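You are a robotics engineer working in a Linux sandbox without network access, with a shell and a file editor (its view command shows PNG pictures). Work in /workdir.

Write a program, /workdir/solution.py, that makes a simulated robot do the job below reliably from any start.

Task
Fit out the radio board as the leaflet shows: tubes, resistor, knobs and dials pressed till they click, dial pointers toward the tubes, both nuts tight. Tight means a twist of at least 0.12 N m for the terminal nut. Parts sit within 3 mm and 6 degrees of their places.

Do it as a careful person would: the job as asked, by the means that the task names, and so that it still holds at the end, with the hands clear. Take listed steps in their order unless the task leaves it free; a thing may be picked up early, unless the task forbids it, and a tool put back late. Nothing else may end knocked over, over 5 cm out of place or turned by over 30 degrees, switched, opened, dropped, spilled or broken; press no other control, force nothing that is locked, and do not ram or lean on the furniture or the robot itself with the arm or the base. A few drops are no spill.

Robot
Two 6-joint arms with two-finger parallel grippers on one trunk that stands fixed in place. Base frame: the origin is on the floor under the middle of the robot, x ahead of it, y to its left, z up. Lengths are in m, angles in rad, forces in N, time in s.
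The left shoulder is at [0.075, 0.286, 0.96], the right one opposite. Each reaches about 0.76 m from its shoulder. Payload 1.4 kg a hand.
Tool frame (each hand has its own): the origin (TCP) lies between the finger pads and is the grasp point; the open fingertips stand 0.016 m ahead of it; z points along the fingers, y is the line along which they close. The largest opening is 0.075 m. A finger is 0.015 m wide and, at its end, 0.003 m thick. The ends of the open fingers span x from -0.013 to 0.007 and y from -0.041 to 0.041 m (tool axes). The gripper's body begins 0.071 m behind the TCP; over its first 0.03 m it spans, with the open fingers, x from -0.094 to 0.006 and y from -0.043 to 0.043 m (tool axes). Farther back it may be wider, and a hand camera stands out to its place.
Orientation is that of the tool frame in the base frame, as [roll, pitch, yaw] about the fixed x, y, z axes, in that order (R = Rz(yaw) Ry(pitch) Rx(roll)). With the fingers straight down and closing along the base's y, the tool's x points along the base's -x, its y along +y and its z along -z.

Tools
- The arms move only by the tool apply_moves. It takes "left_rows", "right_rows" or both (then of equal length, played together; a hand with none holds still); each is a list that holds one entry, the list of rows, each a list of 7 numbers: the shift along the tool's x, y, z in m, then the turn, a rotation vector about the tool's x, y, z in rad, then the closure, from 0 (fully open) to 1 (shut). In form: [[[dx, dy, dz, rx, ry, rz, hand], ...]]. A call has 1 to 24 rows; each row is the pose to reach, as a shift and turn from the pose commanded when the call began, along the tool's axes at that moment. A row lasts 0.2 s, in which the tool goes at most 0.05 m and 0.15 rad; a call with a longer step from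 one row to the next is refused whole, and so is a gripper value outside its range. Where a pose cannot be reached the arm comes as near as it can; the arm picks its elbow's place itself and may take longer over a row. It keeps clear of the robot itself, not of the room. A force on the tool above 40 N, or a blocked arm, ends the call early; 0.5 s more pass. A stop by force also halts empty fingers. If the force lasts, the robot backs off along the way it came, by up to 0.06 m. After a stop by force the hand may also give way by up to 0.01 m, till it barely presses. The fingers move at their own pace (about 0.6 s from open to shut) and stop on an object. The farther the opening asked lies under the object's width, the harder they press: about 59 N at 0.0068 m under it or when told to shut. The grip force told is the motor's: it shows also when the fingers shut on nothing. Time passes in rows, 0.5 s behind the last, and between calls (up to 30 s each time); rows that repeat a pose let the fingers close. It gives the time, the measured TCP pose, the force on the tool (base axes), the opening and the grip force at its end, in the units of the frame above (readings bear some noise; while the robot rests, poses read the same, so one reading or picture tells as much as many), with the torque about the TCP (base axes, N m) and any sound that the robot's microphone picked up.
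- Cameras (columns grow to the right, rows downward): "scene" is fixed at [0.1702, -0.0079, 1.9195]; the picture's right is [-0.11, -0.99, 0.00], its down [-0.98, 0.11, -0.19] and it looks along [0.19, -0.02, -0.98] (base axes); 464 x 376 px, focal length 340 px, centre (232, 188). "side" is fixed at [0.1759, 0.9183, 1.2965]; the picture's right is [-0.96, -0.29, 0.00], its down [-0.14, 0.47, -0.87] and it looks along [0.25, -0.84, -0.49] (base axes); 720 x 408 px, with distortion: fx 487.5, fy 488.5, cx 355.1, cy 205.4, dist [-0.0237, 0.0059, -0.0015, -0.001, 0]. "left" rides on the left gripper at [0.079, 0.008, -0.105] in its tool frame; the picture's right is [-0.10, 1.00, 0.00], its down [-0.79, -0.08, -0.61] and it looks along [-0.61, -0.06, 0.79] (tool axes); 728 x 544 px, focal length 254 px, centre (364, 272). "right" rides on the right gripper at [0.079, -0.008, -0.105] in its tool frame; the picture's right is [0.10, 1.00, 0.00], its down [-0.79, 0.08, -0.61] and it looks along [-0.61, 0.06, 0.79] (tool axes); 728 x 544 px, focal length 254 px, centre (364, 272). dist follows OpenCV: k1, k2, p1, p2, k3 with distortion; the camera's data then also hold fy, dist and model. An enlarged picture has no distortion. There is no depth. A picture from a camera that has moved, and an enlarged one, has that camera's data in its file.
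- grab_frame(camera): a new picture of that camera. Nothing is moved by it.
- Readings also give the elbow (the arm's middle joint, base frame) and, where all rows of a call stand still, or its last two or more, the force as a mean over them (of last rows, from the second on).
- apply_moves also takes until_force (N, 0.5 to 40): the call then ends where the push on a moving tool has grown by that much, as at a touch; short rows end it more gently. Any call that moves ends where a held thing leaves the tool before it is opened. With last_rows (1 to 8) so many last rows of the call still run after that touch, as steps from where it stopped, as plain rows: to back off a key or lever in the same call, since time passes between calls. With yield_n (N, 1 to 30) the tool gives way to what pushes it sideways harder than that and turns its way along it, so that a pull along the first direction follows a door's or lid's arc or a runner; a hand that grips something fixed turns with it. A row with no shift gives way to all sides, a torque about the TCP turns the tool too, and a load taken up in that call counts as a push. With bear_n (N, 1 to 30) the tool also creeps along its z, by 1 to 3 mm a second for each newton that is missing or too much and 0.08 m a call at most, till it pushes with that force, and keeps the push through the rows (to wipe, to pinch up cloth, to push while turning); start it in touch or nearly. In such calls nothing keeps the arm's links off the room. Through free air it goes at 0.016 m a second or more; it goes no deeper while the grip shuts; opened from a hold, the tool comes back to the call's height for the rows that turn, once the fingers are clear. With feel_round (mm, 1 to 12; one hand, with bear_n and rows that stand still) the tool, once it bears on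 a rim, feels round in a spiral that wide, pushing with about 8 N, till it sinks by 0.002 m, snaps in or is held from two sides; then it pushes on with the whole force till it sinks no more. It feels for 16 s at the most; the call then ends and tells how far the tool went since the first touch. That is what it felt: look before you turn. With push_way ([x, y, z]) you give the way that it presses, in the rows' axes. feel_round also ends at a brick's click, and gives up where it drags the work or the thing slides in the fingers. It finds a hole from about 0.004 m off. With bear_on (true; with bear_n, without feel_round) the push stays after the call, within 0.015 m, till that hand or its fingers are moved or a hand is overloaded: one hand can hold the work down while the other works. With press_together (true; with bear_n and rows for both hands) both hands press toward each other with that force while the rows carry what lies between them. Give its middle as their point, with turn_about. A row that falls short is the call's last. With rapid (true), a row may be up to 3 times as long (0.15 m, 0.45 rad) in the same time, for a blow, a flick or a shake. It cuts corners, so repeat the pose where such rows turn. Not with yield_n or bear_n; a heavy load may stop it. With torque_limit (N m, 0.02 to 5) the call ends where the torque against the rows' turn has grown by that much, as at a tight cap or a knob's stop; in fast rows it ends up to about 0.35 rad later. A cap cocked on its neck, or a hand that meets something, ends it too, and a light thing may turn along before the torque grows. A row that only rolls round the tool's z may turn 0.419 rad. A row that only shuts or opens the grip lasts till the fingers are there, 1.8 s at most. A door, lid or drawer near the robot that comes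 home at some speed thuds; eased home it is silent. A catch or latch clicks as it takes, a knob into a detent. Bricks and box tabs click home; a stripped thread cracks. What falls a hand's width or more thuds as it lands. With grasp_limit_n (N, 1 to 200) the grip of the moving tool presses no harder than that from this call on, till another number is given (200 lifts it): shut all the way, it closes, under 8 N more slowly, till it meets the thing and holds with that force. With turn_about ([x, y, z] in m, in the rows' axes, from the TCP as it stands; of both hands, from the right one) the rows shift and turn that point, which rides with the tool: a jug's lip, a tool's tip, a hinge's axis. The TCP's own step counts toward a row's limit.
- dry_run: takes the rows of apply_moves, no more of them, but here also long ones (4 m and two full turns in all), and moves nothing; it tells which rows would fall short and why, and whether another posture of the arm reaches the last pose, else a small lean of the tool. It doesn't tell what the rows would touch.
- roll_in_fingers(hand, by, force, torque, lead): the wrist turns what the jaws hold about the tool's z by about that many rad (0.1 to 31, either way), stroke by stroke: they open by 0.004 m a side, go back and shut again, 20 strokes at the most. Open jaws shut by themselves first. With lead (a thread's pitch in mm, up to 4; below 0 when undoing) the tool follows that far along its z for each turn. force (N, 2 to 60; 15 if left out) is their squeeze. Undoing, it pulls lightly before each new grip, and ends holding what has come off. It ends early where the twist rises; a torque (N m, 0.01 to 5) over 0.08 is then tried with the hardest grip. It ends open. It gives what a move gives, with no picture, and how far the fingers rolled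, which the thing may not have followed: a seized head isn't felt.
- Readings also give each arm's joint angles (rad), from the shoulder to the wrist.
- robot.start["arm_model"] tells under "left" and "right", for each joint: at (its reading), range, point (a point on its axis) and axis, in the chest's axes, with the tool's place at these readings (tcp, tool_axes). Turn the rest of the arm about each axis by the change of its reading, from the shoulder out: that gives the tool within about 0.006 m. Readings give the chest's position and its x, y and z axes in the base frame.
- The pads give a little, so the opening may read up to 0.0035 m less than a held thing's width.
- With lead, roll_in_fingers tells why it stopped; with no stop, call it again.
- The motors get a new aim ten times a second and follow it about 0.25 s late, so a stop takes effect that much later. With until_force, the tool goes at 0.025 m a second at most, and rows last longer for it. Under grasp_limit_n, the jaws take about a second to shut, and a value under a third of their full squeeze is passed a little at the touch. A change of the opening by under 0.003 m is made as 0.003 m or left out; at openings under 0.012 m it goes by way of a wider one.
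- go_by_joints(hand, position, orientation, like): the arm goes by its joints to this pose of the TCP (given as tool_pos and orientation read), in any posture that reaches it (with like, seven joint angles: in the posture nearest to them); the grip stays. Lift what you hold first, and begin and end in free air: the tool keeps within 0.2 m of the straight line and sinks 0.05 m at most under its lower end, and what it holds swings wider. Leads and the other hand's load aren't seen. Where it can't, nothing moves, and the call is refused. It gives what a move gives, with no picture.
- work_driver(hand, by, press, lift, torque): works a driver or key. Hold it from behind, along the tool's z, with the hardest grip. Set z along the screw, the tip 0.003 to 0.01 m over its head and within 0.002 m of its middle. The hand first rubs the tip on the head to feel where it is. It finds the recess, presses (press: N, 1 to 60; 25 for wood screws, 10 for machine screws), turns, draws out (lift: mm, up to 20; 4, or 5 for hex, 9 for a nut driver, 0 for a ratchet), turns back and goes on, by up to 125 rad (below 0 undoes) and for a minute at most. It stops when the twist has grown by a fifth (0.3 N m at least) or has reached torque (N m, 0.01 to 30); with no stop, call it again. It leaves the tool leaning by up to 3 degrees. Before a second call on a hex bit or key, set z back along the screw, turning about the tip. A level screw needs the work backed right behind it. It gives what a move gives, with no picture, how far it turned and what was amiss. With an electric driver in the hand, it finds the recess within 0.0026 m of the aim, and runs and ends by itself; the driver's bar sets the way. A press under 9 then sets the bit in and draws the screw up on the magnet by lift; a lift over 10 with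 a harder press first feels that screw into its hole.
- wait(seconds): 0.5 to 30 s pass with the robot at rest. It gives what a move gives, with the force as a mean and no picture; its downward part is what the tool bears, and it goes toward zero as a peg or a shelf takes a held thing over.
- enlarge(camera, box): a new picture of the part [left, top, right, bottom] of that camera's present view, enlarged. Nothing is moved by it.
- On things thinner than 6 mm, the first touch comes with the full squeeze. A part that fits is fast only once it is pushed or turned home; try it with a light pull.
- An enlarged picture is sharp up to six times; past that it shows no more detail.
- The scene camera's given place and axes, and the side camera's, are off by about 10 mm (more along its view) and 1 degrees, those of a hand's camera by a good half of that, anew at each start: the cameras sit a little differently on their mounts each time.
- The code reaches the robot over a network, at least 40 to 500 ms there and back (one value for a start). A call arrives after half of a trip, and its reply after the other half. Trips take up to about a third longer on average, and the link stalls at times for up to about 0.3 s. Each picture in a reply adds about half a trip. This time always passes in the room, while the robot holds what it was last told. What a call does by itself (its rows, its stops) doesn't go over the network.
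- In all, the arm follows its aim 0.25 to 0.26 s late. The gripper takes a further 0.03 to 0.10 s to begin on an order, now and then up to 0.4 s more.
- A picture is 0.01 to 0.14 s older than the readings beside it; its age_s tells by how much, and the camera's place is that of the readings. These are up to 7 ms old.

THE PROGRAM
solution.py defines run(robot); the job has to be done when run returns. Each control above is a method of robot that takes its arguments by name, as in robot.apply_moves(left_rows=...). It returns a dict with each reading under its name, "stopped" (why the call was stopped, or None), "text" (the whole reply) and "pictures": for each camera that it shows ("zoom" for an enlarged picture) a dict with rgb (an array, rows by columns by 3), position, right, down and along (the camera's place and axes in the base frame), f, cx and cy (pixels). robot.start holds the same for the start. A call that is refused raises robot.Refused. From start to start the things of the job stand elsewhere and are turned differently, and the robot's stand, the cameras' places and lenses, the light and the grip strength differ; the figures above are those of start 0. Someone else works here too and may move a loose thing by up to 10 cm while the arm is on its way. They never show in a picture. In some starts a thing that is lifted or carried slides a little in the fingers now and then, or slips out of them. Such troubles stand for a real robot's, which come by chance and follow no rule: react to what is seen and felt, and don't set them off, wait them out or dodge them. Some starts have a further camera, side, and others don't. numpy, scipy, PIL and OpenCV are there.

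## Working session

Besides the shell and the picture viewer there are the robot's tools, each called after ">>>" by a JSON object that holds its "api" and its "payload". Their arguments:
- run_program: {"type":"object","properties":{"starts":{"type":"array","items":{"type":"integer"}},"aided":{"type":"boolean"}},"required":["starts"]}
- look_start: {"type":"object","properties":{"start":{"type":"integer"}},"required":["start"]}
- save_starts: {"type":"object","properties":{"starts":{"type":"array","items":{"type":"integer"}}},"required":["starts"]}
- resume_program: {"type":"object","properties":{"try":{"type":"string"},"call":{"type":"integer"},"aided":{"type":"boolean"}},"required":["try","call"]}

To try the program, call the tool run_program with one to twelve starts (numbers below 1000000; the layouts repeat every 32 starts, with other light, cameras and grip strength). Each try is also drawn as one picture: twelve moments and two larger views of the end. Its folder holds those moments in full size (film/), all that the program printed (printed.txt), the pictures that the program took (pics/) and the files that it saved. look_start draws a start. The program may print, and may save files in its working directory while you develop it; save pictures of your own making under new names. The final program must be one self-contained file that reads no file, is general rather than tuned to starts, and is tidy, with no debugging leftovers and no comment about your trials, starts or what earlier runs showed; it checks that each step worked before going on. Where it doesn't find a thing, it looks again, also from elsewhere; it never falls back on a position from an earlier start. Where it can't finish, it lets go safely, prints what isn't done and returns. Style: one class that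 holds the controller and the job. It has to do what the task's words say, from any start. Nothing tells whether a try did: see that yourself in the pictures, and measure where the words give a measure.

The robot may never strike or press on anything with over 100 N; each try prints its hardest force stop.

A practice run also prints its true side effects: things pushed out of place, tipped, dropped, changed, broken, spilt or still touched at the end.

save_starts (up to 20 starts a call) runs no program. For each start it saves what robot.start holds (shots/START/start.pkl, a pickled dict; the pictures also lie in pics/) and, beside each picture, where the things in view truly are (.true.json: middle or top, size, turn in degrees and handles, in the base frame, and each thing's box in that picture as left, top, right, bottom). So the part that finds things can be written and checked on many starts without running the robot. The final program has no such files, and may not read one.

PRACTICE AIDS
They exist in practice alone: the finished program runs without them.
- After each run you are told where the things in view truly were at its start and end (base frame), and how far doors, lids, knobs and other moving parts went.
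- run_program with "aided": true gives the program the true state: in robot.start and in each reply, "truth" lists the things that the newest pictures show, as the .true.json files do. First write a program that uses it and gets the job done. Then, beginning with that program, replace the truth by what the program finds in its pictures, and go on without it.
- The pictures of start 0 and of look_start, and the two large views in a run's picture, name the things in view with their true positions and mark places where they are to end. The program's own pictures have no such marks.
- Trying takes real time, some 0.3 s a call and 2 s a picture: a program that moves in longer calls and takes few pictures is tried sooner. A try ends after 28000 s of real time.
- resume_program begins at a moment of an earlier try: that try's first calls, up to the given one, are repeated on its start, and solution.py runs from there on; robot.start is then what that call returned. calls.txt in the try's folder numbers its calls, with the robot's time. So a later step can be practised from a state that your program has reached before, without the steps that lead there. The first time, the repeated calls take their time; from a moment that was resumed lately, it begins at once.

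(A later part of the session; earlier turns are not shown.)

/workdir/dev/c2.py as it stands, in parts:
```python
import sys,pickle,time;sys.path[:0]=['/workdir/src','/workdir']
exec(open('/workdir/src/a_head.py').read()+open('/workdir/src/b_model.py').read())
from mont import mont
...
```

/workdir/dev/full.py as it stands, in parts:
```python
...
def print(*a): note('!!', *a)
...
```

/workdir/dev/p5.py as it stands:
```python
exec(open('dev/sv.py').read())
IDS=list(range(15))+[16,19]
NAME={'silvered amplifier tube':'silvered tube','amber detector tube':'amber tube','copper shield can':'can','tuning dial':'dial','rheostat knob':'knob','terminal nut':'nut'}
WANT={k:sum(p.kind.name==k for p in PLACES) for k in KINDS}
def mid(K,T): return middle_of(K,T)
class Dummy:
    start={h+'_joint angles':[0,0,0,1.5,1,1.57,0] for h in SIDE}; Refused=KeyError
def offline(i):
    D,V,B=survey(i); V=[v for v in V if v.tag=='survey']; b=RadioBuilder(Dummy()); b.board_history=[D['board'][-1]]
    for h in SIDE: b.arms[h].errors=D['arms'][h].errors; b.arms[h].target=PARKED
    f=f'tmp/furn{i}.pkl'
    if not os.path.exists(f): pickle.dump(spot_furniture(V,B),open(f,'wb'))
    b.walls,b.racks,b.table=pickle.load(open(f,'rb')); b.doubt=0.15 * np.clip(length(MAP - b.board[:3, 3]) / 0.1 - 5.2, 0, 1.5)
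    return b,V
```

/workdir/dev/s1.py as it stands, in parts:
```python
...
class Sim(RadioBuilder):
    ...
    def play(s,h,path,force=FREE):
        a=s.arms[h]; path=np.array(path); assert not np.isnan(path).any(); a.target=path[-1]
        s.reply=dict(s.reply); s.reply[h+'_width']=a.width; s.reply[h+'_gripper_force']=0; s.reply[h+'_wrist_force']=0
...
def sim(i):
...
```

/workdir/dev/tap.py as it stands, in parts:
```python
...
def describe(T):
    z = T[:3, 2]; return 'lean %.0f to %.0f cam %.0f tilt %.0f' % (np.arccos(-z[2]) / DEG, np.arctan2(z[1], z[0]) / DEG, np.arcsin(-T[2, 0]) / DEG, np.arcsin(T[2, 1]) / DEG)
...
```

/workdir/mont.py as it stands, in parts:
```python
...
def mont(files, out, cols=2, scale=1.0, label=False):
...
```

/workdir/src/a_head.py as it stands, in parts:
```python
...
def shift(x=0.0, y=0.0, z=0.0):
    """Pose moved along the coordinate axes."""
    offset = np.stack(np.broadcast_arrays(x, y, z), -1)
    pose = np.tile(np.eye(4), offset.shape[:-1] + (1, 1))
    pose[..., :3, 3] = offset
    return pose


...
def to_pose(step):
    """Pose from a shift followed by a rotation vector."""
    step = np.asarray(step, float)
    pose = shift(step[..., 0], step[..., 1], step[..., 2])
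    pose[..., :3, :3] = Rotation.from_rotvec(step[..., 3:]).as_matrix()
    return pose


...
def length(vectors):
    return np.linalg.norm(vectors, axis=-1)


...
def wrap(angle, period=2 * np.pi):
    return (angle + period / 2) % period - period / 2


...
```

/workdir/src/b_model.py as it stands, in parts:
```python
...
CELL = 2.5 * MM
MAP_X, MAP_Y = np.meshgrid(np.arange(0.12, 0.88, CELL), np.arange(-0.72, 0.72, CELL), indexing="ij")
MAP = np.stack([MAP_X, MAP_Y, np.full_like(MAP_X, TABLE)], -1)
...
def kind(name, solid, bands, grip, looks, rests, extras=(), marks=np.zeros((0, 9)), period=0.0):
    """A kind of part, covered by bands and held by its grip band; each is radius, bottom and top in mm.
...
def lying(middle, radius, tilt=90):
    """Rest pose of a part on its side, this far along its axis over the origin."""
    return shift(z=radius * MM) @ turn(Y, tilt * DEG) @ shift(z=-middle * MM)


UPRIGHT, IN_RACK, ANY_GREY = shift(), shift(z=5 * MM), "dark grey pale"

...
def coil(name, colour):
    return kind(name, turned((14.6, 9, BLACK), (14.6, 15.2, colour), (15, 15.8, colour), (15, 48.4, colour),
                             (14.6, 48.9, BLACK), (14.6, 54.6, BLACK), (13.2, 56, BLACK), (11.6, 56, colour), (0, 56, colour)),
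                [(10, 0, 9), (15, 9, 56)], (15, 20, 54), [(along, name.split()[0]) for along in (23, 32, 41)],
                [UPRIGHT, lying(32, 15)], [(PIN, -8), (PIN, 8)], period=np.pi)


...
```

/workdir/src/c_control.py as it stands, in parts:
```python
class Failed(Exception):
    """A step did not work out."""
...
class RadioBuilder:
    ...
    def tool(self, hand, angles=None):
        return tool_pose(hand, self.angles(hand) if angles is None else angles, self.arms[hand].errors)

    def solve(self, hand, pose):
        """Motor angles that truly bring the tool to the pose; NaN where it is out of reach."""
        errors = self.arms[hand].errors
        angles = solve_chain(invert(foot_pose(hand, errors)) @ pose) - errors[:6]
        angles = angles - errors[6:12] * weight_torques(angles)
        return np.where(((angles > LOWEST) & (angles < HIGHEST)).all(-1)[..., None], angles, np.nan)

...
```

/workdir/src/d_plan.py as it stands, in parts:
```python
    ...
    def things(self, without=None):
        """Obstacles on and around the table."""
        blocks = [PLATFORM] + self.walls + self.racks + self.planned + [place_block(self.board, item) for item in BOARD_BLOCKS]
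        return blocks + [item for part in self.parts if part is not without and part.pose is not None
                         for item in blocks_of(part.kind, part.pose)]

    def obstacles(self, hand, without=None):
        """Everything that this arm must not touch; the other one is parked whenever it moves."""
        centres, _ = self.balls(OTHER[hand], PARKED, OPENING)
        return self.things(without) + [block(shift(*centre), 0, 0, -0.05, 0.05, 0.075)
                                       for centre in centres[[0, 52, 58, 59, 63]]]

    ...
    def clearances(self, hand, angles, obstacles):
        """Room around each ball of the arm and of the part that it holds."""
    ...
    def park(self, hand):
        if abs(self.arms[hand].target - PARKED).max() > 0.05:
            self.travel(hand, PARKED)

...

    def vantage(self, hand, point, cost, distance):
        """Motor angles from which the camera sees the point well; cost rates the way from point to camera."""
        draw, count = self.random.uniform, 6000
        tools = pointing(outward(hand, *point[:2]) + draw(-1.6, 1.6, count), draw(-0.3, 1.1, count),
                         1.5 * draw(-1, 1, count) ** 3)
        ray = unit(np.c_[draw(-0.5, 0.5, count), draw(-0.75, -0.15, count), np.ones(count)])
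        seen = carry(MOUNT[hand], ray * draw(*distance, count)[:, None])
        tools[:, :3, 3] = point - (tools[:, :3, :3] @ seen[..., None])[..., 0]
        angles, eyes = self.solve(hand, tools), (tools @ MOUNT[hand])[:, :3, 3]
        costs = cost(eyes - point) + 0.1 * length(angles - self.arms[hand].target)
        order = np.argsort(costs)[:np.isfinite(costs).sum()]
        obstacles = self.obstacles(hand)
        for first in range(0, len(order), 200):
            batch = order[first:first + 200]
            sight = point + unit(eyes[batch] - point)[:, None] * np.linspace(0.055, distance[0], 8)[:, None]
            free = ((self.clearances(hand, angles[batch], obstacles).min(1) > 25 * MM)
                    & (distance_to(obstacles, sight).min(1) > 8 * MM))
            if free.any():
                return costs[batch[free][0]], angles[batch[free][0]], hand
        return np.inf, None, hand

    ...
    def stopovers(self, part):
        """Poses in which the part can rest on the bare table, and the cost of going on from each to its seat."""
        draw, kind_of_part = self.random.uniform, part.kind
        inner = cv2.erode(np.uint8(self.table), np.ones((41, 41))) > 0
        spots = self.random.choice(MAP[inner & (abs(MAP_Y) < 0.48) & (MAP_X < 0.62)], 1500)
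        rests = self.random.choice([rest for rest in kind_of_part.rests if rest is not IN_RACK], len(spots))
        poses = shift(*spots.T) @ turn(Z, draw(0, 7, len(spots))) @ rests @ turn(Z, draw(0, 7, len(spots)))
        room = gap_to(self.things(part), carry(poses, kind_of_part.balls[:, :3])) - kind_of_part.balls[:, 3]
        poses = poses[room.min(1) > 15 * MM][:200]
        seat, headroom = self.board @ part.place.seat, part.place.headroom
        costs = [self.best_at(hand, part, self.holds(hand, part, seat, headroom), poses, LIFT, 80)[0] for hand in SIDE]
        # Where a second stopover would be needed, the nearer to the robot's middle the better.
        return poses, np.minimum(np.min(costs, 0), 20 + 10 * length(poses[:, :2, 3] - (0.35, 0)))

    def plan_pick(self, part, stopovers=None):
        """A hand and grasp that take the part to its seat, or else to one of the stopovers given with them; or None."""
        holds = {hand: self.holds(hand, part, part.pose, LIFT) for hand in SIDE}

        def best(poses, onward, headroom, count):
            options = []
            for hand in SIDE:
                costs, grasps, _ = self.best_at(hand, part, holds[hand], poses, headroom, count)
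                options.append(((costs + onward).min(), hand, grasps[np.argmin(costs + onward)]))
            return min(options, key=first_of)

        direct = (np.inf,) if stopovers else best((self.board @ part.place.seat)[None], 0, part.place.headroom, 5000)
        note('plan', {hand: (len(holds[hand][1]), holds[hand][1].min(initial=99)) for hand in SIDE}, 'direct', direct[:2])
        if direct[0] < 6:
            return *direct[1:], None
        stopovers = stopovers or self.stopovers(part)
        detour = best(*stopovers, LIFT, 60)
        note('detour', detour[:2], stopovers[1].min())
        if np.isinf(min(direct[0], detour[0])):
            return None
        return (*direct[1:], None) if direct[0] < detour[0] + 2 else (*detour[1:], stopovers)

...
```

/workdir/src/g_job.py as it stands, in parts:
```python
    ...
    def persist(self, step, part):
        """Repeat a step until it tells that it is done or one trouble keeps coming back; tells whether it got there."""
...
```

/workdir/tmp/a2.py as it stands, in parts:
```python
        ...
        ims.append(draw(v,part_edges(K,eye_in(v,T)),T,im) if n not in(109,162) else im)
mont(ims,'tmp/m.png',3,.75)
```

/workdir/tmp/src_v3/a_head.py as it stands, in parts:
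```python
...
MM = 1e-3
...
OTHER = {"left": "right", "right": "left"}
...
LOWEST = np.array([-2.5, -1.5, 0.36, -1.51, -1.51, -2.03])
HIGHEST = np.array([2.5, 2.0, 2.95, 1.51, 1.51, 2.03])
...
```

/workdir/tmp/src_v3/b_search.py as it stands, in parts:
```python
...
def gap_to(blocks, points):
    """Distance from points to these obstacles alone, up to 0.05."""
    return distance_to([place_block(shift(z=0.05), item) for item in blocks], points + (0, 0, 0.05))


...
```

```bash
cd /workdir; grep -n -B8 -A3 "== 4" tmp/notes1.txt | head -30; cat > tmp/a4.py <<'E'
src=open('dev/s1.py').read().split("if __name__")[0]; exec(src)
i=int(sys.argv[1]); b=sim(i); tr=b.travel
def travel(h,goal):
    try: tr(h,goal)
    except Failed:
        st=b.arms[h].target; O=b.obstacles(h); print(h,'start',st,b.tool(h,st)[:3,3],describe(b.tool(h,st)),'\ngoal',goal,b.tool(h,goal)[:3,3],describe(b.tool(h,goal)))
        c=b.clearances(h,np.linspace(st,goal,12),O); print(c.min(1)*1e3,c.argmin(1)); b.travel=None; del b.travel
        pickle.dump((h,st,goal,O,b.arms[h].held and b.arms[h].held.kind.name,b.arms[h].grasp,b.arms[h].width,b.arms[h].errors),open(f'tmp/way{i}.pkl','wb')); sys.exit()
b.travel=travel
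for p in b.parts: b.persist(b.keep_reachable,p)
for p in b.parts: b.persist(b.fit,p)
E
export OMP_NUM_THREADS=1; python tmp/a4.py 1 & python tmp/a4.py 16 > tmp/o2.txt; wait; cat tmp/o2.txt
```

```text
66-  see [0.0 0.0 0.0 0.0 0.0 0.0] 1
67- near [-0.0 0.0 -0.0]
68-gripped 38.20
69-destination 1.22
70-insert lean 70 to 84 cam -70 tilt -0
71-destination 1.70
72-destination 3.85
73-destination 2.22
74:== 4 amber tube
75-view left 0.17 54.96
76-plan l:(2149 0.06) r:(0 99.00) direct (inf left)
77-detour (1.16 left) 0.05
   down silvered tube left [0.65 0.07] -> [0.34 0.45] False
   down silvered tube left [0.71 0.35] -> [0.34 0.45] False
right start [1.09 1.19 0.74 0.71 0.02 1.09] [0.32 0.26 0.8 ] lean 29 to 59 cam 14 tilt 25 
goal [-0.08  1.05  1.37  0.71 -1.23  1.58] [ 0.53 -0.17  0.86] lean 70 to 84 cam -70 tilt -0
[ 18.42  17.74   5.7  -23.31 -27.13 -26.31 -25.81 -20.76 -12.98 -22.3   -3.97   4.19] [58 64 67 64 64 64 64 64 64 64 64 64]
   down silvered tube left [0.53 0.2 ] -> [0.61 0.16] False
right start [-0.46  0.33  2.25  0.19 -0.13 -0.42] [ 0.36 -0.44  0.79] lean 23 to -2 cam 23 tilt 0 
goal [ 1.09  0.98  1.02  0.74 -0.02 -0.07] [0.31 0.18 0.82] lean 23 to 66 cam 23 tilt 0
[ 23.66  29.18  22.61  29.33  31.32  44.29  31.45   5.98   7.44 -10.45  -8.86   6.25] [42 64 64 64 64 64 58 58 58 34 66 64]
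```

```bash
cd /workdir; python - <<'E'
s=open('src/d_plan.py').read()
a=s.index("    def travel("); b=s.index("    def vantage(")
s=s[:a]+'''    def wander(self, hand, angles):
        """Postures near the given ones, mostly with the tool higher or drawn back; NaN where there is none."""
        draw, count = self.random.uniform, len(angles)
        spread = draw(0.01, 0.12, count)
        shake = self.random.normal(size=(count, 6)) * spread[:, None]
        moved = self.solve(hand, shift(z=draw(0, 0.06 + spread)) @ self.tool(hand, angles) @ shift(z=-draw(0, spread))
                           @ to_pose(shake * (0.5, 0.5, 0.5, 2, 2, 2)))
        bent = np.clip(angles + shake * (2, 1, 2, 4, 4, 4) - np.outer(spread, (0, 3, 0, 0, 0, 0)), LOWEST, HIGHEST)
        return np.where(np.isnan(moved).any(1, keepdims=True), bent, moved)

    def travel(self, hand, goal):
        """Move to these motor angles by a short way that keeps clear of everything; ways are grown from both ends."""
        if np.isnan(goal).any():
            raise Failed("the goal is out of reach")
        self.park(OTHER[hand])
        ends, obstacles = np.array([self.arms[hand].target, goal]), self.obstacles(hand)
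        room = self.clearances(hand, ends, obstacles)

        def is_clear(starts, stops):
            angles = np.linspace(starts, stops, 17, axis=1)[:, 1:]
            away = abs(angles[:, :, None] - ends).max(-1)[..., None]
            needed = np.minimum((room - 2 * MM + 0.03 * away).min(2), 22 * MM)
            return (self.clearances(hand, angles, obstacles) > needed).all((1, 2))

        trees = [[end[None]] for end in ends]
        for _ in range(12):
            tips = [np.array([way[-1] for way in tree]) for tree in trees]
            spent = [np.array([length(np.diff(way, axis=0)).sum() + 0.2 * len(way) for way in tree]) for tree in trees]
            totals = spent[0][:, None] + spent[1] + length(tips[0][:, None] - tips[1])
            pairs = np.argsort((totals * self.random.uniform(1, 1.5, totals.shape)).ravel())[:120]
            out, back = np.unravel_index(pairs[np.argsort(totals.flat[pairs])], totals.shape)
            for k in np.flatnonzero(is_clear(tips[0][out], tips[1][back]))[:1]:
                return self.play(hand, np.vstack([trees[0][out[k]][1:], trees[1][back[k]][::-1]]))
            for tree, tip in zip(trees, tips):
                parents = self.random.integers(len(tree), size=40)
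                grown = self.wander(hand, tip[parents])
                tree += [np.vstack([tree[parents[k]], grown[k]]) for k in np.flatnonzero(is_clear(tip[parents], grown))]
        raise Failed("there is no free way")

'''+s[b:]
s=s.replace("mostly with the tool higher or drawn back; NaN where there is none.","mostly with the tool higher or drawn back.")
a=s.index("        # Where a second stopover would"); b=s.index("    def plan_pick(")
s=s[:a]+'''        # Where a second stopover is needed, it helps to be near the robot's middle and rolled toward a good one.
        costs, roll = np.min(costs, 0), np.arctan2(poses[:, 2, 1], poses[:, 2, 0])
        rolling = abs(wrap(roll[:, None] - roll, kind_of_part.period)) if kind_of_part.period else 0
        onward = (np.minimum(costs, 30) + 10 * rolling).min(-1)
        return poses, np.minimum(costs, onward + 8 + 10 * length(poses[:, :2, 3] - (0.35, 0)))

'''+s[b:]
s=s.replace("if rest is not IN_RACK]","if rest is not IN_RACK and rest is not ON_PINS]")
open('src/d_plan.py','w').write(s)
s=open('src/b_model.py').read()
s=s.replace('UPRIGHT, IN_RACK, ANY_GREY = shift(), shift(z=5 * MM), "dark grey pale"','UPRIGHT, ON_PINS, IN_RACK, ANY_GREY = shift(), shift(), shift(z=5 * MM), "dark grey pale"').replace("[UPRIGHT, lying(32, 15)]","[ON_PINS, lying(32, 15)]")
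open('src/b_model.py','w').write(s)
E
cat > tmp/a5.py <<'E'
src=open('dev/s1.py').read().split("if __name__")[0]; exec(src)
ims=[]
for i in (13,11,3,16):
    b=sim(i); O=b.things(); im=np.zeros(MAP_X.shape+(3,),np.uint8)+40*b.table[...,None].astype(np.uint8)
    for z,c in ((3,90),(18,150),(40,220)): im[gap_to(O,MAP+(0,0,z*MM))<0]=c
    im=cv2.resize(im[::-1,::-1],None,fx=1.5,fy=1.5,interpolation=cv2.INTER_NEAREST)
    for p in b.parts:
        m=mid(p.kind,p.pose); cv2.putText(im,p.kind.name[:3],(int((0.72-m[1])/CELL*1.5),int((0.88-m[0])/CELL*1.5)),0,.45,(255,255,0))
    ims.append(im)
mont(ims,'tmp/m.png',2,1)
E
python tmp/a5.py
```

```text
(no output)
```

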